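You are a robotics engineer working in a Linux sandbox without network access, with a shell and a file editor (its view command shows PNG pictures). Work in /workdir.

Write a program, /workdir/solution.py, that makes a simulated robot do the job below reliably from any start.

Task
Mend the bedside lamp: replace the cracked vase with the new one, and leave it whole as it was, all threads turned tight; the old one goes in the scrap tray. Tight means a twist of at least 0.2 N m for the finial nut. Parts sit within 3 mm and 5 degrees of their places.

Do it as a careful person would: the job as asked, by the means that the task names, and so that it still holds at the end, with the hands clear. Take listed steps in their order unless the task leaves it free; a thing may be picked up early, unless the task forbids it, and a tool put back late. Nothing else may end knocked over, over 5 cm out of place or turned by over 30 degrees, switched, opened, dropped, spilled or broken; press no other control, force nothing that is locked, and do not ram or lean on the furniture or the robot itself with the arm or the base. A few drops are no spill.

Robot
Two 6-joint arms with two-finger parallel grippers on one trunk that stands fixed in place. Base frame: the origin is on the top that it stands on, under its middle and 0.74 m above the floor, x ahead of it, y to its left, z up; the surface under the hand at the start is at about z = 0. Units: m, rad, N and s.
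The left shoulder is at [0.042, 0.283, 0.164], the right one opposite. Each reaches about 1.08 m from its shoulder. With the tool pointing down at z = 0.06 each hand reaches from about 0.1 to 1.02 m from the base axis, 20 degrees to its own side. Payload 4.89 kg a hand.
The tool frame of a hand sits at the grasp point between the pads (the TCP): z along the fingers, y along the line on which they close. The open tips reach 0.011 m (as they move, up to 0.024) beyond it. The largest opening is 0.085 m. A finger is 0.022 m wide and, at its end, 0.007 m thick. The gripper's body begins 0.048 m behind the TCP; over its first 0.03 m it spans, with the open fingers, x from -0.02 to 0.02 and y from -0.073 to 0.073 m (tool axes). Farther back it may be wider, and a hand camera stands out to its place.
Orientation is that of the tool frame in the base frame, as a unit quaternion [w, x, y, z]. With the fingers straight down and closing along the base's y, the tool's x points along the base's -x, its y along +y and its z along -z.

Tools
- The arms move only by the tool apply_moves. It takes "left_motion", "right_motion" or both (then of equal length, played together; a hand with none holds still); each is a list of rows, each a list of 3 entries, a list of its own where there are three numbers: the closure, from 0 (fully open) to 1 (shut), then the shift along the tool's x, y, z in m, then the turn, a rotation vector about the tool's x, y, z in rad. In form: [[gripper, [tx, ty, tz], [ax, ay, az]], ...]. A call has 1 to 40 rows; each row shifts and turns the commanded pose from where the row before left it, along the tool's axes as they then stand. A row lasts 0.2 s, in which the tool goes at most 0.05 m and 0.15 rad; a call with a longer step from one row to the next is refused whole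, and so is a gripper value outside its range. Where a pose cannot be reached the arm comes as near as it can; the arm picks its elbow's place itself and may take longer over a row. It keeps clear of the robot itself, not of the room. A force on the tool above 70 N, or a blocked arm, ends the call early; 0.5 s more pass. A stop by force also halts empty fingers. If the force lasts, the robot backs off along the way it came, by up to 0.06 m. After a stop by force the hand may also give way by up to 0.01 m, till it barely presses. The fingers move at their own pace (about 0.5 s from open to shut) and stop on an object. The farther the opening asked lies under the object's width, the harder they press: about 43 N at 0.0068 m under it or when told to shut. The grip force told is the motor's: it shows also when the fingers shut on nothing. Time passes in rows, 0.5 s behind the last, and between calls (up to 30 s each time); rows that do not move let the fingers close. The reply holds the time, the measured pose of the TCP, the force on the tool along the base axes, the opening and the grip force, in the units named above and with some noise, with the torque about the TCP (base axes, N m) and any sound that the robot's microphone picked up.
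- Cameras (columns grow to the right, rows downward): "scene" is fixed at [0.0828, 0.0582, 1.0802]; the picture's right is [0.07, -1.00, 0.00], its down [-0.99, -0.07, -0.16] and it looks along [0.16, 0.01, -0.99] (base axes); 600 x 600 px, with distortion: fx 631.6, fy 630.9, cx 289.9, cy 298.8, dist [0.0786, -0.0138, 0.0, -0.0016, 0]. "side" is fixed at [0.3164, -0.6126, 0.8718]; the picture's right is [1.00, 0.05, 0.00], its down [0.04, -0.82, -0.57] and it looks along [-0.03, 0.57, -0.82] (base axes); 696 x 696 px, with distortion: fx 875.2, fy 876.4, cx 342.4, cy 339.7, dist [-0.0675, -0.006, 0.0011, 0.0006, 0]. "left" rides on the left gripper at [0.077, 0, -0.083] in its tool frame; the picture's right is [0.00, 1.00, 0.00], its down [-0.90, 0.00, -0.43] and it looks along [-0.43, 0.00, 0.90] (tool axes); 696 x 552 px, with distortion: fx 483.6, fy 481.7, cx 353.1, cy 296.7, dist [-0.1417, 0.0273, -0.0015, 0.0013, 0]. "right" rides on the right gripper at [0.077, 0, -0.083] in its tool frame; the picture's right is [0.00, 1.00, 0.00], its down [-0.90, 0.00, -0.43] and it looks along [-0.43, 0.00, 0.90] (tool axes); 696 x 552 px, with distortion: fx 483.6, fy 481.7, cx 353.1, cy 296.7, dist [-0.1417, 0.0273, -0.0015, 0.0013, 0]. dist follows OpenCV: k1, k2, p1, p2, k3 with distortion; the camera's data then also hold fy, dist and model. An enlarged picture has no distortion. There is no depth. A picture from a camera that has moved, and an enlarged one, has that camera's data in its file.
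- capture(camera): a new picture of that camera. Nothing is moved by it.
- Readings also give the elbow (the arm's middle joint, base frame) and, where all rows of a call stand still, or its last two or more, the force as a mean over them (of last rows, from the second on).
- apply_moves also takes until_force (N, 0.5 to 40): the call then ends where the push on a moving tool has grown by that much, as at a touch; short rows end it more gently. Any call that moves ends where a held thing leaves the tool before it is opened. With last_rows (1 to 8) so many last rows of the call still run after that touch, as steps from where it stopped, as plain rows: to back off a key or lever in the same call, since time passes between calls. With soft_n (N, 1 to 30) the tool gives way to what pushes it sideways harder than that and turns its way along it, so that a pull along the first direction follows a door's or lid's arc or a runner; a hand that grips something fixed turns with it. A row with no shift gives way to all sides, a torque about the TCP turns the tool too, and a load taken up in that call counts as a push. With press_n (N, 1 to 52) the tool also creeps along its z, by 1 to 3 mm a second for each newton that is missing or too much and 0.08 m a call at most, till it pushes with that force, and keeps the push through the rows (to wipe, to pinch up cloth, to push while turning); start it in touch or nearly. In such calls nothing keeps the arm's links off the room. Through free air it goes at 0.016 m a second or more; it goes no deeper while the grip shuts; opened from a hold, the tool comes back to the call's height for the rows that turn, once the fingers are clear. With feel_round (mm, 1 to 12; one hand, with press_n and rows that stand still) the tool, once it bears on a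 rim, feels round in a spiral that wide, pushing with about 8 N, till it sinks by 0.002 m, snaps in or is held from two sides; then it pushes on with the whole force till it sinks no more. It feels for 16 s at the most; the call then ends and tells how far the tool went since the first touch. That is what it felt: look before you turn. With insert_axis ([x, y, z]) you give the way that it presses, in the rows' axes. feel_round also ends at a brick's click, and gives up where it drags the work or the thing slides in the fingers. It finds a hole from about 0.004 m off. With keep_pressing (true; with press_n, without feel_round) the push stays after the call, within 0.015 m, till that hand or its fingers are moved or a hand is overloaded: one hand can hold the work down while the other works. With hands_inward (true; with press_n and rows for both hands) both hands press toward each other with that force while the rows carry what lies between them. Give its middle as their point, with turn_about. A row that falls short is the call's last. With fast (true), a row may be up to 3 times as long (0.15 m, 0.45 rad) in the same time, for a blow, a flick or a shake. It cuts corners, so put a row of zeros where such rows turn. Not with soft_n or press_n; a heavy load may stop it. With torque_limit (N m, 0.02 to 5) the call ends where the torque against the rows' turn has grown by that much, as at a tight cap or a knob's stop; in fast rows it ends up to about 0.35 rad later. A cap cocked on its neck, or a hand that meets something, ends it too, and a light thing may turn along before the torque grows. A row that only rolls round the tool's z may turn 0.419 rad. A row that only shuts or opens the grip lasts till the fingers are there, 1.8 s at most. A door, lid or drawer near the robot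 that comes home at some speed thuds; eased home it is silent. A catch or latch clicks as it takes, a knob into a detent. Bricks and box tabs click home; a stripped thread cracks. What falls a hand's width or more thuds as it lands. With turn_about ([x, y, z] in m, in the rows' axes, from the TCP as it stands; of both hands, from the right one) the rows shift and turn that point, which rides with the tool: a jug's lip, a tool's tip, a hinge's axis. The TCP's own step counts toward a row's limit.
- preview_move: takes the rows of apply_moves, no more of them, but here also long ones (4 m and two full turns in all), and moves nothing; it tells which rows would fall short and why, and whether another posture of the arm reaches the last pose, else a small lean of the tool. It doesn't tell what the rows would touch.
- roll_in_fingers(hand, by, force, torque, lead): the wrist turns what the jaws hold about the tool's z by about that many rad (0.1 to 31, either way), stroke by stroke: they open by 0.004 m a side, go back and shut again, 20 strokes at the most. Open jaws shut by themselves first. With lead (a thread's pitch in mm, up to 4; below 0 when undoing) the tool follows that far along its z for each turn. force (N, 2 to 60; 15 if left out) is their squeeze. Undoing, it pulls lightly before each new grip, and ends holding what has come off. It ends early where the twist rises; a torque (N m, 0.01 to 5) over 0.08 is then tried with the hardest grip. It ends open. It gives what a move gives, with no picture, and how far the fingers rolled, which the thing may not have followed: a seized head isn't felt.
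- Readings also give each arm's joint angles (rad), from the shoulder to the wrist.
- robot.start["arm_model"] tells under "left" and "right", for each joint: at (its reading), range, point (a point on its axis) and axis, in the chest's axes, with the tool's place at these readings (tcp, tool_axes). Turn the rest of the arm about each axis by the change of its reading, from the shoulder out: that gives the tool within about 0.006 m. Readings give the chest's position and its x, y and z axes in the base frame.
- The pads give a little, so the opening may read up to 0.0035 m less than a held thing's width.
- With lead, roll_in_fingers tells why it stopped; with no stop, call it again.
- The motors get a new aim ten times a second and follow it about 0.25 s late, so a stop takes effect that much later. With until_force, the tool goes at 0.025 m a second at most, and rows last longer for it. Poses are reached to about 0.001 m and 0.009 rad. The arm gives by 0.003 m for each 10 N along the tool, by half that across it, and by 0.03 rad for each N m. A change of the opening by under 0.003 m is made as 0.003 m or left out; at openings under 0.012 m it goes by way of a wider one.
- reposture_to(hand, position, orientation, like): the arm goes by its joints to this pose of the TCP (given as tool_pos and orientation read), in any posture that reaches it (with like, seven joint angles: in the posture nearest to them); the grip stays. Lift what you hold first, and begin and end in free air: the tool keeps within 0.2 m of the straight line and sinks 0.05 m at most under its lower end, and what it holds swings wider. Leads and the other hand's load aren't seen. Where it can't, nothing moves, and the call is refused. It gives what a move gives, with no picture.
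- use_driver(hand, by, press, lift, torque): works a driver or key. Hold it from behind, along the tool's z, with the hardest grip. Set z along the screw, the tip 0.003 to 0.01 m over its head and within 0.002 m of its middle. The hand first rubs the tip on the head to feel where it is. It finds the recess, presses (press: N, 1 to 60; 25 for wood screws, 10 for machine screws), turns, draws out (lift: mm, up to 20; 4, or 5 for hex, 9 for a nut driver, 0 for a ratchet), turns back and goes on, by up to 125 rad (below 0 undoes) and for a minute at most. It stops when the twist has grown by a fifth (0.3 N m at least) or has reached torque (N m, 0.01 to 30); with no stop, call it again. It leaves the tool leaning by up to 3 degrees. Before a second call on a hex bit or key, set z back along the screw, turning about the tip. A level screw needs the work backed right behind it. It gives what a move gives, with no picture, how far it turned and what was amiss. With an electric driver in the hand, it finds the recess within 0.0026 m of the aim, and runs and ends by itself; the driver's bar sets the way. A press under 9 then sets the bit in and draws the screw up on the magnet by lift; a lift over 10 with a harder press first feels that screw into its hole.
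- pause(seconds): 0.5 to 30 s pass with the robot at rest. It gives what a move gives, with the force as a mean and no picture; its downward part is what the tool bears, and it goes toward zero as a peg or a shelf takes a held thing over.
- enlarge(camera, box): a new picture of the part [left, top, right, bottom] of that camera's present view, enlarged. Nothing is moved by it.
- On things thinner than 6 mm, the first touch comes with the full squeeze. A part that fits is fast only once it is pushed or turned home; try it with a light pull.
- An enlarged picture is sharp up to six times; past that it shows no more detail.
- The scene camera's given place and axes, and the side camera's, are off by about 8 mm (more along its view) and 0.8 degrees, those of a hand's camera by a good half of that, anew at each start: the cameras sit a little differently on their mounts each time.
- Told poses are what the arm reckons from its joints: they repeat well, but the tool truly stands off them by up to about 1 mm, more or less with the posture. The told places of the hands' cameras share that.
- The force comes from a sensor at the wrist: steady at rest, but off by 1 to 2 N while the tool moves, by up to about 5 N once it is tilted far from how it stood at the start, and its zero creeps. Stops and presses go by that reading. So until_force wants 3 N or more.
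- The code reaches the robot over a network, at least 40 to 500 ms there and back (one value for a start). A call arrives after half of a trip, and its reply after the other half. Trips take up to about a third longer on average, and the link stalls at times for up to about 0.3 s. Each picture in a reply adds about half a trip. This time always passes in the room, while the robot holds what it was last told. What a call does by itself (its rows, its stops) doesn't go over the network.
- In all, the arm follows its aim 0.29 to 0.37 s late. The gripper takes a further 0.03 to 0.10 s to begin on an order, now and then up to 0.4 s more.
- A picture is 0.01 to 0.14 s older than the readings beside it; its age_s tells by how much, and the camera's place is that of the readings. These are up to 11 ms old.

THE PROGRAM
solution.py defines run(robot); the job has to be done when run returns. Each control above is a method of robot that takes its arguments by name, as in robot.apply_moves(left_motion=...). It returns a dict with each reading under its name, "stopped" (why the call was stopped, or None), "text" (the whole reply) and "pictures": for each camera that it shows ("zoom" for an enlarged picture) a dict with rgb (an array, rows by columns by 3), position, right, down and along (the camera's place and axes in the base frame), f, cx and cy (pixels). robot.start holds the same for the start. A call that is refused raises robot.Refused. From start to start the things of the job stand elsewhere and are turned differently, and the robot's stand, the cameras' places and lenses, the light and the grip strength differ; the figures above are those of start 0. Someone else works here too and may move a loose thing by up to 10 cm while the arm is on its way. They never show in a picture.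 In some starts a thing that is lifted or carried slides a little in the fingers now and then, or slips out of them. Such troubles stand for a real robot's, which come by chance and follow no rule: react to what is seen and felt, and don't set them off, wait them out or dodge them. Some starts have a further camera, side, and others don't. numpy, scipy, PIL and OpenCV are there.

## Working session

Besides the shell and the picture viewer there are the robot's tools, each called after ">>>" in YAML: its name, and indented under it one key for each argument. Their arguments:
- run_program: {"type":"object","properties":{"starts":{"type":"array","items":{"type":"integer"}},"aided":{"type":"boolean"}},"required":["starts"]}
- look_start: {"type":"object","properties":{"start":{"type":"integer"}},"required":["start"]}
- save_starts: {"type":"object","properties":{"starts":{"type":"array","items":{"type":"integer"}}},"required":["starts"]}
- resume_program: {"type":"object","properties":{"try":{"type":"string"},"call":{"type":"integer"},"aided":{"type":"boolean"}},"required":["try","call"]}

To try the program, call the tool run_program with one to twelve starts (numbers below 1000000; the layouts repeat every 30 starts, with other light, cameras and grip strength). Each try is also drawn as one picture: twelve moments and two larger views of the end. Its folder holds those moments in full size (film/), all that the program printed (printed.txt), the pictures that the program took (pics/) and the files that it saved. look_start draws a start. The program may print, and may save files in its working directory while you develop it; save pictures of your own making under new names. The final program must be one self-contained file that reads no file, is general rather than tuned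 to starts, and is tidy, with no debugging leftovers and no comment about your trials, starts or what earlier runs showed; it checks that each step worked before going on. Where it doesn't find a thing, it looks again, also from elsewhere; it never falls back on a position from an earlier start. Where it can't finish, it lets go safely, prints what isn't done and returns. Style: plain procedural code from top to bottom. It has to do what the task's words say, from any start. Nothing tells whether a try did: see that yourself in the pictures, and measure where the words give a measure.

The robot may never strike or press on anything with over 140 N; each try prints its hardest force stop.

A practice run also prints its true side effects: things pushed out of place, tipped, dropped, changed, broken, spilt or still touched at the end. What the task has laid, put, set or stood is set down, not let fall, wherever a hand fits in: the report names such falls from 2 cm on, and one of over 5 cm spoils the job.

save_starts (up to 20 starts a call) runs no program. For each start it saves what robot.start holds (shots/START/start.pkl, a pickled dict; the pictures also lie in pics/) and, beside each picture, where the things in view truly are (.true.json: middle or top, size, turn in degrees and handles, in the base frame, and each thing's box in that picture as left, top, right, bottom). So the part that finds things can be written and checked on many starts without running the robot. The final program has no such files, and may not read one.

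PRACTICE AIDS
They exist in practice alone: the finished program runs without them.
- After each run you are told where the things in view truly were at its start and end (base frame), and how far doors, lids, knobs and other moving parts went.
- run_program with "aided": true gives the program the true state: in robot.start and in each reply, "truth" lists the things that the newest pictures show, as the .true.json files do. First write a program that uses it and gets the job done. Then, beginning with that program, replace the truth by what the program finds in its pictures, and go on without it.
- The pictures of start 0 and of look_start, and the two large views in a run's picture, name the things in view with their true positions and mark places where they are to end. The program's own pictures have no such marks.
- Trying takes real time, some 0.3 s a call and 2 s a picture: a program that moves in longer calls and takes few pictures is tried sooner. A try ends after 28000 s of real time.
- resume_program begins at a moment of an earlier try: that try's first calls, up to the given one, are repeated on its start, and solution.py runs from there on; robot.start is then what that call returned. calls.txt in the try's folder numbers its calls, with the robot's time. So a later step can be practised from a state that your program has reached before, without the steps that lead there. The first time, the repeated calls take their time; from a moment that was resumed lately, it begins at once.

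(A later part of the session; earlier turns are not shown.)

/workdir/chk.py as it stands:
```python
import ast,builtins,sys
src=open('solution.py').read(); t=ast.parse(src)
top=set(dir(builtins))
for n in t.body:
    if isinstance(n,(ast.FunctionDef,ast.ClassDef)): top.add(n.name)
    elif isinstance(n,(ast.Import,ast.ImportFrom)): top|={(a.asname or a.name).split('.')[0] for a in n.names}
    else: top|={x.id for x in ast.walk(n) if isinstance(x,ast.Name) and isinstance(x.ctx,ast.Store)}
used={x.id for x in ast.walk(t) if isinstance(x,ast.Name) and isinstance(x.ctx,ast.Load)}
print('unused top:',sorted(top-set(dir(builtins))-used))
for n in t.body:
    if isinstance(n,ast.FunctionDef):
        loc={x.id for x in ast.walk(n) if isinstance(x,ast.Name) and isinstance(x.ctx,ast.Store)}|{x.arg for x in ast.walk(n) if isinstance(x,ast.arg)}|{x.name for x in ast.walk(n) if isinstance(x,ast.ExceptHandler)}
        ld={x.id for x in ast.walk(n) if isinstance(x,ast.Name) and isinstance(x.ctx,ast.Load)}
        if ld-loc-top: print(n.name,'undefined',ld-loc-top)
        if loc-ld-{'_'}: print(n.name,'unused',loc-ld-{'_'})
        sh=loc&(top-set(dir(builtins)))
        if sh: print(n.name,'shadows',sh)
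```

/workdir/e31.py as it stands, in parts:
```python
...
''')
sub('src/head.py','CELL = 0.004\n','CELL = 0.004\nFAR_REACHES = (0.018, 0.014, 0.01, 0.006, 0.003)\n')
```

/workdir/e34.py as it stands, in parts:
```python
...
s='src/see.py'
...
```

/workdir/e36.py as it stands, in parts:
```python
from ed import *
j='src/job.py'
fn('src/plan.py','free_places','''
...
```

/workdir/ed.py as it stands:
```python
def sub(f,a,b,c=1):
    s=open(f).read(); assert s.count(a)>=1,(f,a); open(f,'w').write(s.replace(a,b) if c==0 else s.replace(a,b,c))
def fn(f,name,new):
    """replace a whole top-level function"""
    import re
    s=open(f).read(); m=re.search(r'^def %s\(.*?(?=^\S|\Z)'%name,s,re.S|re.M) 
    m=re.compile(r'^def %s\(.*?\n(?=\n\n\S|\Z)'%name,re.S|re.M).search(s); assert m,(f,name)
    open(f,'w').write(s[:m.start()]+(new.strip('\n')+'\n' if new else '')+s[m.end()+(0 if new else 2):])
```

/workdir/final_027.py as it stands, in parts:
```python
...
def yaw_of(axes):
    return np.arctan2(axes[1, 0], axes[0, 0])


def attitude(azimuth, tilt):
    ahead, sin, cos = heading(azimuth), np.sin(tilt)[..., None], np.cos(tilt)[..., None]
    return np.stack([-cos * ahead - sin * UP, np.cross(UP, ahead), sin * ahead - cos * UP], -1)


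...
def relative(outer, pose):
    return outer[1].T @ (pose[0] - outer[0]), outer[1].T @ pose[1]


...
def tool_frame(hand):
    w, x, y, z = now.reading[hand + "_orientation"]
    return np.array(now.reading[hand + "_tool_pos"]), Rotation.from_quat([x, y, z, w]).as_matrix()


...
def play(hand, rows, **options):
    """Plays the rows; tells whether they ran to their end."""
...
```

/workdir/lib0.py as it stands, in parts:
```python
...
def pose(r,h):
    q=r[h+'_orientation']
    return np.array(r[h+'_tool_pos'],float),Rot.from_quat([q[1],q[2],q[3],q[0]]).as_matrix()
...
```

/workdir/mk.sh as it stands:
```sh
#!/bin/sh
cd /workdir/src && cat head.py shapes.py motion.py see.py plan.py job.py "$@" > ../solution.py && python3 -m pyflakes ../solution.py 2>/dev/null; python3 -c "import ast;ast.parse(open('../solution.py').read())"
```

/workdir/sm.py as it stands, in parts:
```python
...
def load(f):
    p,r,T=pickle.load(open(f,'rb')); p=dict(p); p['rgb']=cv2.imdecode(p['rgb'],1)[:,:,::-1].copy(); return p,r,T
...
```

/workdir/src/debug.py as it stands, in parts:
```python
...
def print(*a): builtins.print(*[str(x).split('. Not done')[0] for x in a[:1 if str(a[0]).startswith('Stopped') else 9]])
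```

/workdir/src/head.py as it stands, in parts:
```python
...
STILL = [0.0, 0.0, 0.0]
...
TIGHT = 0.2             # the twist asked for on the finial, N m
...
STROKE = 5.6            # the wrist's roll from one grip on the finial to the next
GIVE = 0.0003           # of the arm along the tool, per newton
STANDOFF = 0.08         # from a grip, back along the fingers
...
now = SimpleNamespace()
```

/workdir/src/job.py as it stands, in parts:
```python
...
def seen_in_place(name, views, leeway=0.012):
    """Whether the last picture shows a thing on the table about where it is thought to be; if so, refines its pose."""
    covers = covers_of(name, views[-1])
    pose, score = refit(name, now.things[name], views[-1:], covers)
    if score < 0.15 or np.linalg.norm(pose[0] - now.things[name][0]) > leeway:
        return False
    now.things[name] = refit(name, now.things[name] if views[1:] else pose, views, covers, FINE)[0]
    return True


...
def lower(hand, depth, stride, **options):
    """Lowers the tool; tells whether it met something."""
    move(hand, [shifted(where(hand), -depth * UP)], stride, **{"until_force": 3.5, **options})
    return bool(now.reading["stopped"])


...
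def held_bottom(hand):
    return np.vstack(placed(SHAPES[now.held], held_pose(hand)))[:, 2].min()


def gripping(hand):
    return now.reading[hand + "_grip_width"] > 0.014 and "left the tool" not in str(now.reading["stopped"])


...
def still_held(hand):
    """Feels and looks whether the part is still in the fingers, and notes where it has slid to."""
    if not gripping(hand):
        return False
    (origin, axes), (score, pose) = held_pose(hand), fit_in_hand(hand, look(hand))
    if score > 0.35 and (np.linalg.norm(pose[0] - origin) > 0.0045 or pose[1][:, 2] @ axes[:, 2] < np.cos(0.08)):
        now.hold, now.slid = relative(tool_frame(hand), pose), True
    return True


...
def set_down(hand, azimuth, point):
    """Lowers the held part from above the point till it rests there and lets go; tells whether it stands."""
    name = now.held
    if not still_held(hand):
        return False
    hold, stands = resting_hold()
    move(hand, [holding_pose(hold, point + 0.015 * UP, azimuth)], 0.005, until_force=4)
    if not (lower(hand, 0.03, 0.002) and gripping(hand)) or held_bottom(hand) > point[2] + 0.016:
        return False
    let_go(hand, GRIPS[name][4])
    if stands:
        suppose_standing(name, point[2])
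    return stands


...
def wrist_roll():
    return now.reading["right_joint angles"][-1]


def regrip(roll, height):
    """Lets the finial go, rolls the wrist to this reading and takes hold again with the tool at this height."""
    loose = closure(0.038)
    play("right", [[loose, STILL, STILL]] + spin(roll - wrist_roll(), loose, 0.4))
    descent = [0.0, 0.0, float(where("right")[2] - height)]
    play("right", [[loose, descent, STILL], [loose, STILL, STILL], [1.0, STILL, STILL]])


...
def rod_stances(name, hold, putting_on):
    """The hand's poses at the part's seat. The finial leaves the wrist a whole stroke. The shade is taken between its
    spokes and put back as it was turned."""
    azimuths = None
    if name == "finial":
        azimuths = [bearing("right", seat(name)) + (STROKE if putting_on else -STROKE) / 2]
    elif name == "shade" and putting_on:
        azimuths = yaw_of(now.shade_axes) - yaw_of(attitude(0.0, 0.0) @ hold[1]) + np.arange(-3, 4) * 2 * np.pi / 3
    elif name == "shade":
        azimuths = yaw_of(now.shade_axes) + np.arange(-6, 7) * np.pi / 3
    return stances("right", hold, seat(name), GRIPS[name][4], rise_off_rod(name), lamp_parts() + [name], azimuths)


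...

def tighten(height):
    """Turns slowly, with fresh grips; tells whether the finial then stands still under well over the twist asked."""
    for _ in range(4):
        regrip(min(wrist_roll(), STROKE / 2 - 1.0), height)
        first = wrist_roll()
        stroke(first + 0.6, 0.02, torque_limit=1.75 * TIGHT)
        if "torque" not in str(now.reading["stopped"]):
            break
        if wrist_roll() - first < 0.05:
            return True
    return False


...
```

```bash
cd /workdir && ls runs | tail -30 | tr '\n' ' '; echo; for s in 120 121 126; do f=$(ls -d runs/025_start$s)/log.txt; n=$(grep -n '> tighten' $f | head -1 | cut -d: -f1); sed -n "$((n-4)),$((n+10))p" $f | cut -c1-200; echo; done; cat runs/028*/printed.txt | head -40
```

```text
025_start127 025_start128 025_start129 025_start130 025_start131 026_start0 026_start11 026_start12 026_start13 026_start2 026_start3 026_start4 026_start5 026_start6 026_start7 026_start8 026_start9 027_start1212 027_start1213 027_start1214 027_start1215 027_start1216 027_start1217 027_start1218 027_start1219 027_start1220 027_start1221 027_start1222 027_start1223 028_start126 
 631.7     #350 r [0.3252, 0.0498, 0.2339, -1.9966, -0.0011] F[-0.4, -0.6, -0.1] T0.03 w0.0261 
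 636.0     #351 r [0.3252, 0.0497, 0.2343, 3.6097, 0.0009] F[-0.3, -0.8, -0.1] T0.0 w0.0382 
 637.7     #352 r [0.325, 0.05, 0.2344, 3.6039, 0.0024] F[-0.5, 0.3, -0.3] T0.02 w0.0265 
 641.8     #353 r [0.3252, 0.0501, 0.2335, 0.6074, 0.0025] F[-0.1, -0.2, -0.2] T-0.32 w0.0261 STOP[stopped in row 17 (right hand): the torque grew by the amount asked; t] 
 641.8   > tighten 0.234
 643.3      #354 r [0.3252, 0.0501, 0.2335, 0.6201, 0.0025] F[-0.2, -0.8, 0.1] T0.02 w0.0378 
 645.2      #355 r [0.3252, 0.0501, 0.2337, 0.6201, 0.0044] F[0.0, -1.5, 0.8] T-0.08 w0.0261 
 646.6      #356 r [0.3252, 0.05, 0.2336, 0.5948, 0.0044] F[-0.3, -0.6, -0.2] T-0.18 w0.0265 STOP[stopped in row 3 (right hand): the torque grew by the amount asked; th] 
 648.1     #357 r [0.3252, 0.05, 0.2336, 0.5967, 0.0044] F[-0.1, -1.0, -0.3] T0.0 w0.0499 
 649.7     #359 r [0.325, 0.0498, 0.3141, 0.5967, 0.0025] F[-0.5, -1.2, -0.8] T0.02 w0.0499 
 649.7     view74 #360
 649.7     rod finial ev 0.69 match 0.85 dz 0.4
 649.7   on_rod finial view74 -> ([0.325, 0.0498, 0.2094],ax[0.0, 0.0, 1.0])
 649.7 route [0.325, 0.0498, 0.38, 0.5967, 0.0025] -> [0.38]
 651.9   #362 r [0.3251, 0.0499, 0.3799, 0.5967, 0.0025] F[-0.6, -0.6, -0.1] T0.03 w0.0499 

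 613.9     #363 r [0.3253, 0.0003, 0.2349, -2.0711, -0.0096] F[-0.9, 3.5, -0.4] T0.05 w0.0268 
 618.0     #364 r [0.3257, -0.0, 0.2346, 3.5423, -0.0067] F[-0.1, 0.9, -0.3] T0.01 w0.0379 
 619.5     #365 r [0.3257, -0.0, 0.2348, 3.5403, -0.0071] F[0.0, 0.9, 0.6] T0.0 w0.0268 
 623.5     #366 r [0.3245, -0.0006, 0.2338, 0.622, 0.0082] F[0.8, 1.0, -0.4] T-0.19 w0.0268 STOP[stopped in row 17 (right hand): the torque grew by the amount asked; t] 
 623.5   > tighten 0.234
 624.8      #367 r [0.3245, -0.0006, 0.2338, 0.6327, 0.0082] F[0.6, 0.3, -0.2] T0.04 w0.0384 
 626.4      #368 r [0.3246, -0.0006, 0.2339, 0.6327, 0.0076] F[0.7, 0.1, 0.1] T0.01 w0.0264 
 627.5      #369 r [0.3246, -0.0006, 0.2339, 0.6201, 0.0082] F[0.2, 0.7, -0.1] T-0.2 w0.0264 STOP[stopped in row 3 (right hand): the torque grew by the amount asked; th] 
 628.8     #370 r [0.3246, -0.0006, 0.2339, 0.6283, 0.0082] F[0.0, 0.5, -0.6] T0.03 w0.0504 
 630.1     #372 r [0.3238, -0.0009, 0.3142, 0.6283, 0.0082] F[-0.1, 0.7, -0.5] T0.0 w0.0504 
 630.1     view79 #373
 630.1     rod finial ev 0.62 match 0.81 dz -0.1
 630.1   on_rod finial view79 -> ([0.3253, -0.0002, 0.2089],ax[0.0, 0.0, 1.0])
 630.1 route [0.3238, -0.0009, 0.38, 0.6283, 0.0082] -> [0.38]
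 631.6   #375 r [0.3238, -0.0009, 0.38, 0.6283, 0.0082] F[0.2, 0.1, -0.4] T0.02 w0.0504 

 554.2     #335 r [0.3249, 0.1001, 0.2352, -1.9334, 0.0016] F[0.6, 1.0, 0.2] T0.03 w0.0262 
 558.4     #336 r [0.3248, 0.1001, 0.2346, 3.6699, 0.0068] F[-0.1, 0.4, 0.3] T0.02 w0.0381 
 559.9     #337 r [0.3249, 0.1001, 0.2351, 3.6636, 0.0068] F[0.1, 0.2, -0.1] T0.0 w0.0259 
 564.1     #338 r [0.3248, 0.1, 0.2343, 0.3662, -0.0063] F[0.5, 0.4, 1.0] T-0.22 w0.0259 STOP[stopped in row 18 (right hand): the torque grew by the amount asked; t] 
 564.1   > tighten 0.234
 565.5      #339 r [0.3248, 0.1, 0.2342, 0.3764, -0.0063] F[0.8, 0.7, 0.3] T0.01 w0.0381 
 567.0      #340 r [0.3248, 0.1, 0.2343, 0.3764, -0.0063] F[0.8, 0.2, 1.0] T-0.02 w0.0259 
 570.1      #341 r [0.3248, 0.1, 0.2343, 0.277, -0.0059] F[1.1, 0.6, 0.0] T-0.28 w0.0259 STOP[stopped in row 7 (right hand): the torque grew by the amount asked; th] 
 571.5      #342 r [0.3248, 0.0999, 0.2343, 0.2869, -0.004] F[1.2, 0.3, -0.5] T0.02 w0.0381 
 573.0      #343 r [0.3248, 0.1, 0.2344, 0.2869, -0.004] F[1.3, -0.3, 0.6] T-0.06 w0.0259 
 574.5      #344 r [0.3248, 0.0999, 0.2344, 0.2487, -0.006] F[0.0, 0.2, -0.4] T-0.07 w0.0262 STOP[stopped in row 3 (right hand): the torque grew by the amount asked; th] 
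 575.8     #345 r [0.3248, 0.0999, 0.2343, 0.2547, -0.006] F[0.4, -0.3, 0.0] T0.03 w0.0499 
 577.2     #347 r [0.3247, 0.0998, 0.3148, 0.2547, -0.006] F[0.2, 0.3, -0.2] T0.01 w0.0499 
 577.2     view70 #348
 577.2     rod finial ev 0.70 match 0.88 dz -0.4

start roll 0.000 T -0.07 Fz -0.4 z 0.2342 stopped in row 3 (right hand): the torqu
0 roll 0.002 T 0.23 Fz -0.1 z 0.2342 
1 roll 0.007 T 0.25 Fz -0.3 z 0.2342 
2 roll 0.017 T 0.31 Fz -0.1 z 0.2342 
3 roll 0.028 T 0.28 Fz 0.0 z 0.2342 
4 roll 0.038 T 0.32 Fz -0.1 z 0.2342 
5 roll 0.047 T 0.31 Fz -0.2 z 0.2342 
6 roll 0.057 T 0.34 Fz -0.3 z 0.2342 
pause roll 0.063 T 0.19 Fz -0.1 z 0.2342 
pause roll 0.063 T 0.15 Fz -0.3 z 0.2342 
open roll 0.063 T 0.01 Fz -0.3 z 0.2341 
```

```bash
cd /workdir && cat > solution.py <<'EOF'
import numpy as np
S=[0.0,0.0,0.0]
def run(robot):
    r=robot.start; a0=r['right_joint angles'][-1]
    def show(tag,r):
        t={x['name']:x for x in r.get('truth') or []}
        print(tag,'roll %.3f T %.2f Fz %.1f'%(r['right_joint angles'][-1]-a0,r['right_wrist_torque'][2],r['right_force'][2]),
              ' '.join('%s=%s'%(k[:6],t[k].get('turn')) for k in('finial nut','pleated bedside shade','weighted lamp foot') if k in t))
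    def turn(a,n=1):
        return robot.apply_moves(right_motion=[[1.0,[0,0,round(0.0015*a/6.283,4)],[0,0,a]]]*n+[[1.0,S,S]]*2)
    r=turn(0.29,10); show('pre',r)
    c=robot.capture(camera='right'); print([x for x in c.get('truth') if x['name']=='finial nut'])
    for i in range(26):
        r=turn(0.03); show('f%d'%i,r)
        if r['right_wrist_torque'][2]>0.6: break
    show('cap',robot.capture(camera='right'))
    for i in range(12):
        r=turn(-0.03); show('b%d'%i,r)
    show('cap',robot.capture(camera='right'))
EOF
```

```text
(no output)
```

>>> resume_program:
  try: "025_start126"
  call: 337
  aided: true

```text
start 126: the program crashed; ended at 598 s after 29 calls; force stops 0; side effects: old finial is still touched; picture: runs/029_start126/film.png
truly, at the start (base frame, m): new vase middle [0.076, 0.212, 0.043], turned -114.0 degrees; opal diffuser middle [0.325, 0.1, 0.158], turned -90.0 degrees; pleated bedside shade middle [0.325, 0.1, 0.161], turned -90.0 degrees; finial nut middle [0.325, 0.1, 0.224], turned -90.0 degrees; old scrap top [0.388, -0.121, 0.004], turned -97.0 degrees; scrap tray middle [0.388, -0.121, 0.015], turned -97.0 degrees; leaflet middle [0.63, 0.014, 0.133], turned -84.0 degrees; weighted lamp foot middle [0.325, 0.1, 0.109], turned -90.0 degrees
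truly, at the end (base frame, m): new vase middle [0.324, 0.1, 0.067], turned -176.0 degrees; brass vase cap middle [0.325, 0.101, 0.116], turned -91.0 degrees; opal diffuser middle [0.325, 0.099, 0.158], turned -142.0 degrees; pleated bedside shade middle [0.325, 0.1, 0.161], turned -99.0 degrees; finial nut middle [0.325, 0.1, 0.224], turned 27.0 degrees; cracked vase middle [0.388, -0.12, 0.047], turned -159.0 degrees; old scrap top [0.388, -0.121, 0.004], turned -97.0 degrees; weighted lamp foot middle [0.325, 0.1, 0.109], turned -90.0 degrees; scrap tray middle [0.388, -0.121, 0.015], turned -97.0 degrees; leaflet middle [0.63, 0.014, 0.133], turned -84.0 degrees
one pleate=None weight=None
[{'name': 'finial nut', 'centre': [0.325, 0.1, 0.224], 'size': [0.027, 0.027, 0.03], 'yaw': 61.0, 'tilt': 0, 'foot_top_z': [0.209, 0.239]}]
f0 roll 2.927 T 0.07 Fz -0.2 finial=None pleate=None weight=None
f1 roll 2.951 T 0.08 Fz -0.2 finial=None pleate=None weight=None
f2 roll 2.986 T 0.07 Fz 0.0 finial=None pleate=None weight=None
f3 roll 3.011 T 0.07 Fz 0.1 finial=None pleate=None weight=None
f4 roll 3.046 T 0.08 Fz 0.0 finial=None pleate=None weight=None
f5 roll 3.074 T 0.11 Fz -0.1 finial=None pleate=None weight=None
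f6 roll 3.101 T 0.09 Fz 0.2 finial=None pleate=None weight=None
f7 roll 3.136 T 0.11 Fz -0.2 finial=None pleate=None weight=None
f8 roll 3.161 T 0.11 Fz -0.4 finial=None pleate=None weight=None
f9 roll 3.192 T 0.13 Fz 0.2 finial=None pleate=None weight=None
f10 roll 3.218 T 0.15 Fz 0.3 finial=None pleate=None weight=None
f11 roll 3.252 T 0.09 Fz 0.0 finial=None pleate=None weight=None
f12 roll 3.283 T 0.15 Fz -0.1 finial=None pleate=None weight=None
f13 roll 3.306 T 0.16 Fz 0.3 finial=None pleate=None weight=None
f14 roll 3.337 T 0.24 Fz -0.3 finial=None pleate=None weight=None
f15 roll 3.368 T 0.27 Fz 0.0 finial=None pleate=None weight=None
f16 roll 3.400 T 0.27 Fz -1.1 finial=None pleate=None weight=None
f17 roll 3.428 T 0.29 Fz 0.1 finial=None pleate=None weight=None
f18 roll 3.454 T 0.35 Fz -0.3 finial=None pleate=None weight=None
f19 roll 3.487 T 0.33 Fz 0.7 finial=None pleate=None weight=None
f20 roll 3.513 T 0.37 Fz 0.4 finial=None pleate=None weight=None
f21 roll 3.548 T 0.38 Fz 0.1 finial=None pleate=None weight=None
f22 roll 3.574 T 0.38 Fz -0.4 finial=None pleate=None weight=None
f23 roll 3.608 T 0.42 Fz -0.1 finial=None pleate=None weight=None
f24 roll 3.636 T 0.36 Fz -0.7 finial=None pleate=None weight=None
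f25 roll 3.667 T 0.37 Fz -0.2 finial=None pleate=None weight=None
Traceback (most recent call last):
  File "solution.py", line 16, in run
    show('cap',robot.capture(camera='right'))
    ~~~~^^^^^^^^^^^^^^^^^^^^^^^^^^^^^^^^^^^^^
  File "solution.py", line 7, in show
    print(tag,'roll %.3f T %.2f Fz %.1f'%(r['right_joint angles'][-1]-a0,r['right_wrist_torque'][2],r['right_force'][2]),
                                          ~^^^^^^^^^^^^^^^^^^^^^^
KeyError: 'right_joint angles'
```

```bash
cd /workdir && cat > solution.py <<'EOF'
S=[0.0,0.0,0.0]
def run(robot):
    r=robot.start; a0=r['right_joint angles'][-1]
    def show(tag,r,pic=False):
        t={x['name']:x for x in (robot.capture(camera='scene') if pic else r).get('truth') or []}
        print(tag,'roll %.3f T %.2f'%(r['right_joint angles'][-1]-a0,r['right_wrist_torque'][2]),
              ' '.join('%s=%s'%(k[:6],t[k].get('yaw')) for k in('finial nut','pleated bedside shade','weighted lamp foot') if k in t))
    def turn(a,n=1):
        return robot.apply_moves(right_motion=[[1.0,[0,0,round(0.0015*a/6.283,4)],[0,0,a]]]*n+[[1.0,S,S]]*2)
    r=turn(0.3,10); show('pre',r)
    for i in range(14):
        r=turn(0.04); show('f%d'%i,r)
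    for i in range(10):
        r=turn(-0.04); show('b%d'%i,r)
    for i in range(10):
        r=turn(0.04); show('f%d'%i,r)
    robot.apply_moves(right_motion=[[0.4,S,S]]*2+[[0.4,[0,0,-0.04],S]]*2)
EOF
```

```text
(no output)
```

>>> resume_program:
  try: "025_start126"
  call: 337
  aided: true

```text
start 126: the program ran to its end; ended at 610 s after 36 calls; force stops 0; side effects: none; picture: runs/030_start126/film.png
truly, at the start (base frame, m): new vase middle [0.076, 0.212, 0.043], turned -114.0 degrees; opal diffuser middle [0.325, 0.1, 0.158], turned -90.0 degrees; pleated bedside shade middle [0.325, 0.1, 0.161], turned -90.0 degrees; finial nut middle [0.325, 0.1, 0.224], turned -90.0 degrees; old scrap top [0.388, -0.121, 0.004], turned -97.0 degrees; scrap tray middle [0.388, -0.121, 0.015], turned -97.0 degrees; leaflet middle [0.63, 0.014, 0.133], turned -84.0 degrees; weighted lamp foot middle [0.325, 0.1, 0.109], turned -90.0 degrees
truly, at the end (base frame, m): new vase middle [0.324, 0.1, 0.067], turned -176.0 degrees; brass vase cap middle [0.325, 0.101, 0.116], turned -90.0 degrees; opal diffuser middle [0.325, 0.099, 0.158], turned -140.0 degrees; pleated bedside shade middle [0.325, 0.1, 0.161], turned -96.0 degrees; finial nut middle [0.325, 0.1, 0.224], turned 29.0 degrees; cracked vase middle [0.388, -0.12, 0.047], turned -159.0 degrees; old scrap top [0.388, -0.121, 0.004], turned -97.0 degrees; weighted lamp foot middle [0.325, 0.1, 0.109], turned -90.0 degrees; scrap tray middle [0.388, -0.121, 0.015], turned -97.0 degrees; leaflet middle [0.63, 0.014, 0.133], turned -84.0 degrees
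pre roll 2.991 T 0.04 finial=56.0 pleate=-90.0 weight=-90.0
f0 roll 3.035 T 0.08 finial=53.0 pleate=-90.0 weight=-90.0
f1 roll 3.072 T 0.10 finial=51.0 pleate=-91.0 weight=-90.0
f2 roll 3.108 T 0.10 finial=49.0 pleate=-91.0 weight=-90.0
f3 roll 3.152 T 0.10 finial=47.0 pleate=-91.0 weight=-90.0
f4 roll 3.190 T 0.15 finial=44.0 pleate=-91.0 weight=-90.0
f5 roll 3.231 T 0.18 finial=42.0 pleate=-92.0 weight=-90.0
f6 roll 3.274 T 0.21 finial=40.0 pleate=-92.0 weight=-90.0
f7 roll 3.309 T 0.21 finial=39.0 pleate=-93.0 weight=-90.0
f8 roll 3.348 T 0.24 finial=37.0 pleate=-93.0 weight=-90.0
f9 roll 3.386 T 0.25 finial=35.0 pleate=-93.0 weight=-90.0
f10 roll 3.423 T 0.32 finial=33.0 pleate=-94.0 weight=-90.0
f11 roll 3.466 T 0.34 finial=31.0 pleate=-95.0 weight=-90.0
f12 roll 3.501 T 0.36 finial=30.0 pleate=-95.0 weight=-90.0
f13 roll 3.545 T 0.39 finial=29.0 pleate=-96.0 weight=-90.0
b0 roll 3.519 T -0.17 finial=30.0 pleate=-95.0 weight=-90.0
b1 roll 3.484 T -0.16 finial=30.0 pleate=-95.0 weight=-90.0
b2 roll 3.444 T -0.16 finial=31.0 pleate=-95.0 weight=-90.0
b3 roll 3.405 T -0.14 finial=33.0 pleate=-94.0 weight=-90.0
b4 roll 3.365 T -0.26 finial=35.0 pleate=-94.0 weight=-90.0
b5 roll 3.321 T -0.04 finial=37.0 pleate=-93.0 weight=-90.0
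b6 roll 3.278 T -0.04 finial=40.0 pleate=-93.0 weight=-90.0
b7 roll 3.241 T -0.11 finial=42.0 pleate=-92.0 weight=-90.0
b8 roll 3.197 T -0.02 finial=44.0 pleate=-92.0 weight=-90.0
b9 roll 3.159 T -0.11 finial=46.0 pleate=-92.0 weight=-90.0
f0 roll 3.190 T 0.10 finial=45.0 pleate=-92.0 weight=-90.0
f1 roll 3.232 T 0.11 finial=42.0 pleate=-92.0 weight=-90.0
f2 roll 3.267 T 0.12 finial=41.0 pleate=-93.0 weight=-90.0
f3 roll 3.309 T 0.16 finial=39.0 pleate=-93.0 weight=-90.0
f4 roll 3.349 T 0.18 finial=37.0 pleate=-94.0 weight=-90.0
f5 roll 3.388 T 0.23 finial=35.0 pleate=-94.0 weight=-90.0
f6 roll 3.424 T 0.31 finial=33.0 pleate=-94.0 weight=-90.0
f7 roll 3.464 T 0.38 finial=31.0 pleate=-95.0 weight=-90.0
f8 roll 3.501 T 0.32 finial=30.0 pleate=-96.0 weight=-90.0
f9 roll 3.546 T 0.38 finial=29.0 pleate=-96.0 weight=-90.0
```

```bash
cd /workdir && ./mk.sh && ls runs/027_start1214 | head; cat > t40.py <<'EOF'
import glob,pickle,sys,os
sys.path.insert(0,'.')
for d in sorted(glob.glob('runs/02[45]_start*')):
    fs=sorted(glob.glob(d+'/s[0-9][0-9][0-9]_right_.pkl'))
    if not fs: continue
    out=[]
    for f in (fs[2],*fs[-2:]):
        p,r,T=pickle.load(open(f,'rb'))
        out.append((T.get('shade',{}).get('yaw'),T.get('finial',{}).get('yaw')))
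    print(d[5:],out)
EOF
python3 t40.py
```

```text
calls.txt
film
film.png
pics
printed.txt
solution.py
024_start17 [(-90.0, -90.0), (-90.0, 5.0), (-90.0, 61.0)]
024_start20 [(-90.0, -90.0), (-91.0, 6.0), (-93.0, 63.0)]
024_start21 [(-90.0, -90.0), (-91.0, 2.0), (-91.0, 48.0)]
024_start22 [(-90.0, -90.0), (-90.0, -5.0), (-90.0, 52.0)]
024_start23 [(-90.0, -90.0), (-90.0, -5.0), (-90.0, 52.0)]
024_start24 [(-90.0, -90.0), (-91.0, 98.0), (-91.0, 155.0)]
024_start25 [(-90.0, -90.0), (-90.0, -9.0), (-92.0, 46.0)]
024_start26 [(-90.0, -90.0), (-90.0, -8.0), (-92.0, 51.0)]
024_start27 [(-90.0, -90.0), (-91.0, -4.0), (-92.0, 59.0)]
024_start28 [(-90.0, -90.0), (-90.0, 6.0), (-89.0, 65.0)]
024_start29 [(-90.0, -90.0), (-90.0, -6.0), (-91.0, 54.0)]
025_start120 [(-90.0, -90.0), (-90.0, -4.0), (-90.0, 54.0)]
025_start121 [(-90.0, -90.0), (-88.0, 1.0), (-88.0, 62.0)]
025_start122 [(-90.0, -90.0), (-89.0, -7.0), (-91.0, 51.0)]
025_start123 [(-90.0, -90.0), (-91.0, -6.0), (-90.0, 61.0)]
025_start124 [(-90.0, -90.0), (-90.0, 0.0), (-90.0, 59.0)]
025_start125 [(-90.0, -90.0), (-90.0, 11.0), (-90.0, 70.0)]
025_start126 [(-90.0, -90.0), (-90.0, -8.0), (-91.0, 34.0)]
025_start127 [(-90.0, -90.0), (-90.0, -7.0), (-92.0, 51.0)]
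025_start128 [(-90.0, -90.0), (-90.0, -6.0), (-91.0, 54.0)]
025_start129 [(-90.0, -90.0), (-90.0, 4.0), (-90.0, 63.0)]
025_start130 [(-90.0, -90.0), (-90.0, 3.0), (-90.0, 64.0)]
025_start131 [(-90.0, -90.0), (-90.0, -5.0), (-91.0, 54.0)]
```

```bash
cd /workdir && f=runs/025_start123/log.txt; n=$(grep -n '> tighten' $f | head -1 | cut -d: -f1); sed -n "$((n-22)),$((n+6))p" $f | cut -c1-170
cat > solution.py <<'EOF'
S=[0.0,0.0,0.0]
def run(robot):
    r=robot.start; a0=r['right_joint angles'][-1]
    def show(tag,r):
        t={x['name']:x for x in r.get('truth') or []}
        print(tag,'roll %.3f T %.2f'%(r['right_joint angles'][-1]-a0,r['right_wrist_torque'][2]),
              ' '.join('%s=%s'%(k[:6],t[k].get('yaw')) for k in('finial nut','pleated bedside shade','weighted lamp foot') if k in t))
    def turn(a,n=1):
        return robot.apply_moves(right_motion=[[1.0,[0,0,round(0.0015*a/6.283,4)],[0,0,a]]]*n+[[1.0,S,S]]*2)
    show('start',r)
    for i in range(16):
        r=turn(0.03); show('f%d'%i,r)
    robot.apply_moves(right_motion=[[0.4,S,S]]*2+[[0.4,[0,0,-0.04],S]]*2)
EOF
```

```text
 561.8     #315 r [0.2751, 0.1006, 0.2413, -1.8718, -0.0016] F[-0.4, 1.0, -1.7] T-0.01 w0.0264 
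 562.9     #316 r [0.2751, 0.1006, 0.2413, -1.8718, -0.0016] F[-0.4, 0.8, -5.4] T-0.02 w0.0264 
 564.1     #317 r [0.2751, 0.1006, 0.2413, -1.8718, -0.0016] F[-0.9, 0.6, -2.8] T-0.03 w0.0264 
 564.1   on_thread  -> True
 568.4     #318 r [0.2751, 0.1006, 0.2424, 3.7446, -0.0012] F[0.3, 0.6, 0.2] T-0.01 w0.0380 
 570.2     #319 r [0.2752, 0.1007, 0.241, 3.7446, -0.0012] F[0.3, 1.0, 0.7] T0.0 w0.0268 
 576.9     #320 r [0.2754, 0.1008, 0.2395, -1.8574, -0.0028] F[-0.1, 0.1, 0.2] T0.03 w0.0268 
 581.0     #321 r [0.2754, 0.101, 0.2394, 3.7427, 0.0007] F[-0.6, 1.0, 0.4] T0.01 w0.0380 
 582.8     #322 r [0.2752, 0.1009, 0.2401, 3.7402, 0.0007] F[-0.1, 0.7, 1.0] T0.0 w0.0268 
 589.5     #323 r [0.2751, 0.1008, 0.2388, -1.8646, -0.0016] F[-0.8, 1.0, 0.8] T0.03 w0.0268 
 593.9     #324 r [0.2751, 0.1009, 0.2386, 3.7383, 0.0026] F[0.3, 1.0, 0.5] T0.01 w0.0380 
 595.6     #325 r [0.2753, 0.1008, 0.2386, 3.7364, 0.0007] F[0.2, 0.2, 0.7] T-0.01 w0.0268 
 602.3     #326 r [0.2752, 0.101, 0.2372, -1.8618, -0.0028] F[0.5, 0.7, 0.6] T0.03 w0.0268 
 606.4     #327 r [0.275, 0.1011, 0.2376, 3.7364, 0.0027] F[0.1, 0.6, -0.7] T0.0 w0.0380 
 608.2     #328 r [0.2752, 0.1009, 0.2377, 3.7364, 0.0007] F[1.1, -1.3, 0.0] T0.01 w0.0268 
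 614.7     #329 r [0.2751, 0.1008, 0.2366, -1.8618, -0.0032] F[0.2, 1.4, 3.3] T0.03 w0.0268 
 619.2     #330 r [0.2747, 0.1007, 0.2363, 3.7402, -0.0018] F[-0.5, 0.9, 0.2] T-0.01 w0.0384 
 620.9     #331 r [0.2747, 0.1006, 0.2362, 3.7383, -0.0012] F[0.0, 0.3, 0.0] T-0.02 w0.0264 
 627.5     #332 r [0.275, 0.1005, 0.2348, -1.8646, 0.0012] F[-0.6, 1.4, 0.2] T0.02 w0.0264 
 631.8     #333 r [0.2749, 0.1008, 0.2345, 3.7402, 0.0] F[0.5, 0.5, 0.6] T0.0 w0.0380 
 633.5     #334 r [0.2749, 0.1008, 0.2346, 3.7383, 0.0] F[0.4, 1.1, 0.7] T-0.01 w0.0260 
 637.7     #335 r [0.2752, 0.1007, 0.2337, 0.7428, 0.0045] F[0.4, 0.0, 0.6] T-0.28 w0.0260 STOP[stopped in row 17 (right hand): the torque grew by the amount asked; t] 
 637.7   > tighten 0.234
 639.2      #336 r [0.2752, 0.1007, 0.2336, 0.7662, 0.0026] F[1.1, 0.7, 0.2] T0.0 w0.0380 
 640.9      #337 r [0.2752, 0.1007, 0.2337, 0.7644, 0.0045] F[1.7, 0.0, 1.2] T-0.1 w0.0260 
 642.5      #338 r [0.2752, 0.1007, 0.2337, 0.7302, 0.0045] F[0.7, 1.1, 1.2] T-0.16 w0.0260 STOP[stopped in row 3 (right hand): the torque grew by the amount asked; th] 
 644.0     #339 r [0.2752, 0.1007, 0.2337, 0.741, 0.0045] F[0.2, 1.4, 1.0] T0.0 w0.0500 
 645.6     #341 r [0.2747, 0.1004, 0.3139, 0.741, 0.0045] F[0.2, 0.2, 0.4] T-0.02 w0.0500 
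 645.6     view72 #342
```

>>> resume_program:
  try: "025_start123"
  call: 338
  aided: true

```text
start 123: the program ran to its end; ended at 669 s after 17 calls; force stops 0; side effects: none; picture: runs/031_start123/film.png
truly, at the start (base frame, m): new vase middle [0.328, 0.209, 0.043], turned -178.0 degrees; brass vase cap middle [0.275, 0.1, 0.116], turned -90.0 degrees; opal diffuser middle [0.275, 0.1, 0.158], turned -90.0 degrees; pleated bedside shade middle [0.275, 0.1, 0.161], turned -90.0 degrees; finial nut middle [0.275, 0.1, 0.224], turned -90.0 degrees; cracked vase middle [0.275, 0.1, 0.067], turned -90.0 degrees; old scrap top [0.385, -0.217, 0.004], turned -86.0 degrees; leaflet middle [0.534, 0.121, 0.133], turned -91.0 degrees
truly, at the end (base frame, m): new vase middle [0.275, 0.101, 0.067], turned 133.0 degrees; brass vase cap middle [0.275, 0.101, 0.116], turned -91.0 degrees; opal diffuser middle [0.276, 0.101, 0.158], turned -82.0 degrees; pleated bedside shade middle [0.276, 0.101, 0.161], turned -98.0 degrees; finial nut middle [0.275, 0.101, 0.224], turned 48.0 degrees; cracked vase middle [0.388, -0.215, 0.047], turned 171.0 degrees; old scrap top [0.385, -0.217, 0.004], turned -86.0 degrees; weighted lamp foot middle [0.275, 0.101, 0.109], turned -90.0 degrees; leaflet middle [0.534, 0.121, 0.133], turned -91.0 degrees
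start roll 0.000 T -0.16 finial=61.0 pleate=-90.0 weight=-90.0
f0 roll 0.018 T 0.17 finial=60.0 pleate=-91.0 weight=-90.0
f1 roll 0.048 T 0.26 finial=59.0 pleate=-91.0 weight=-90.0
f2 roll 0.074 T 0.38 finial=57.0 pleate=-92.0 weight=-90.0
f3 roll 0.102 T 0.30 finial=56.0 pleate=-92.0 weight=-90.0
f4 roll 0.130 T 0.33 finial=55.0 pleate=-93.0 weight=-90.0
f5 roll 0.159 T 0.35 finial=54.0 pleate=-93.0 weight=-90.0
f6 roll 0.187 T 0.42 finial=53.0 pleate=-94.0 weight=-90.0
f7 roll 0.222 T 0.41 finial=52.0 pleate=-95.0 weight=-90.0
f8 roll 0.248 T 0.38 finial=51.0 pleate=-95.0 weight=-90.0
f9 roll 0.283 T 0.37 finial=51.0 pleate=-96.0 weight=-90.0
f10 roll 0.311 T 0.33 finial=50.0 pleate=-96.0 weight=-90.0
f11 roll 0.341 T 0.41 finial=50.0 pleate=-96.0 weight=-90.0
f12 roll 0.369 T 0.36 finial=49.0 pleate=-97.0 weight=-90.0
f13 roll 0.400 T 0.38 finial=49.0 pleate=-97.0 weight=-90.0
f14 roll 0.435 T 0.35 finial=48.0 pleate=-97.0 weight=-90.0
f15 roll 0.461 T 0.40 finial=48.0 pleate=-98.0 weight=-90.0
```

```bash
cd /workdir && rm -rf src_bak_031 && cp -r src src_bak_031 && python3 - <<'EOF'
from ed import *
J='src/job.py'
fn(J,'tighten','''
def tighten(height):
    """Turns on in small steps, since a stop by torque backs off. Tells whether the steady twist is the one asked."""
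    regrip(min(wrist_roll(), STROKE / 2 - 1.0), height)
    twists = [0.0]
    while len(twists) < 12 and np.mean(twists[-2:]) < 1.5 * TIGHT:
        play("right", [[1.0, STILL, [0.0, 0.0, 0.05]], [1.0, STILL, STILL]])
        twists.append(now.reading["right_wrist_torque"][2])
    print(f"The finial bears a twist of {np.mean(twists[-2:]):.2f} N m.")
    return np.mean(twists[-2:]) > 1.2 * TIGHT
''')
sub(J,'''        azimuths = yaw_of(now.shade_axes) - yaw_of(attitude(0.0, 0.0) @ hold[1]) + np.arange(-3, 4) * 2 * np.pi / 3
''','''        turn = yaw_of(now.shade_axes) + DRAG - yaw_of(attitude(0.0, 0.0) @ hold[1])
        azimuths = turn + np.arange(-3, 4) * 2 * np.pi / 3
''')
sub('src/head.py','''GIVE = 0.0003 ''','''DRAG = 0.04             # how far the finial carries the shade round as it comes tight
GIVE = 0.0003 ''')
sub(J,'''        now.hold, now.slid = relative(tool_frame(hand), pose), True
''','''        now.hold, now.slid = relative(tool_frame(hand), pose), True
        print(f"The {now.held} has slid in the fingers.")
''')
sub(J,'''    name = now.held
    if gripping(hand):
        lower(hand, max(held_bottom(hand), 0) + 0.02, 0.004)
''','''    name = now.held
    if gripping(hand):
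        lower(hand, max(held_bottom(hand), 0) + 0.02, 0.004)
    else:
        print(f"The {name} has slipped out of the fingers.")
''')
sub(J,'''    if score < 0.15 or np.linalg.norm(pose[0] - now.things[name][0]) > leeway:
        return False
''','''    if score < 0.15 or np.linalg.norm(pose[0] - now.things[name][0]) > leeway:
        print(f"The {name} is not where it was expected.")
        return False
''')
EOF
./mk.sh && python3 chk.py; awk 'length>120' solution.py | head; diff final_027.py solution.py
```

```text
unused top: ['run']
work_through unused {None}
23a24
> DRAG = 0.04             # how far the finial carries the shade round as it comes tight
967a969
>         print(f"The {name} is not where it was expected.")
1046a1049
>         print(f"The {now.held} has slid in the fingers.")
1208a1212,1213
>     else:
>         print(f"The {name} has slipped out of the fingers.")
1347c1352,1353
<         azimuths = yaw_of(now.shade_axes) - yaw_of(attitude(0.0, 0.0) @ hold[1]) + np.arange(-3, 4) * 2 * np.pi / 3
---
>         turn = yaw_of(now.shade_axes) + DRAG - yaw_of(attitude(0.0, 0.0) @ hold[1])
>         azimuths = turn + np.arange(-3, 4) * 2 * np.pi / 3
1468,1477c1474,1481
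<     """Turns slowly, with fresh grips; tells whether the finial then stands still under well over the twist asked."""
<     for _ in range(4):
<         regrip(min(wrist_roll(), STROKE / 2 - 1.0), height)
<         first = wrist_roll()
<         stroke(first + 0.6, 0.02, torque_limit=1.75 * TIGHT)
<         if "torque" not in str(now.reading["stopped"]):
<             break
<         if wrist_roll() - first < 0.05:
<             return True
<     return False
---
>     """Turns on in small steps, since a stop by torque backs off. Tells whether the steady twist is the one asked."""
>     regrip(min(wrist_roll(), STROKE / 2 - 1.0), height)
>     twists = [0.0]
>     while len(twists) < 12 and np.mean(twists[-2:]) < 1.5 * TIGHT:
>         play("right", [[1.0, STILL, [0.0, 0.0, 0.05]], [1.0, STILL, STILL]])
>         twists.append(now.reading["right_wrist_torque"][2])
>     print(f"The finial bears a twist of {np.mean(twists[-2:]):.2f} N m.")
>     return np.mean(twists[-2:]) > 1.2 * TIGHT
```

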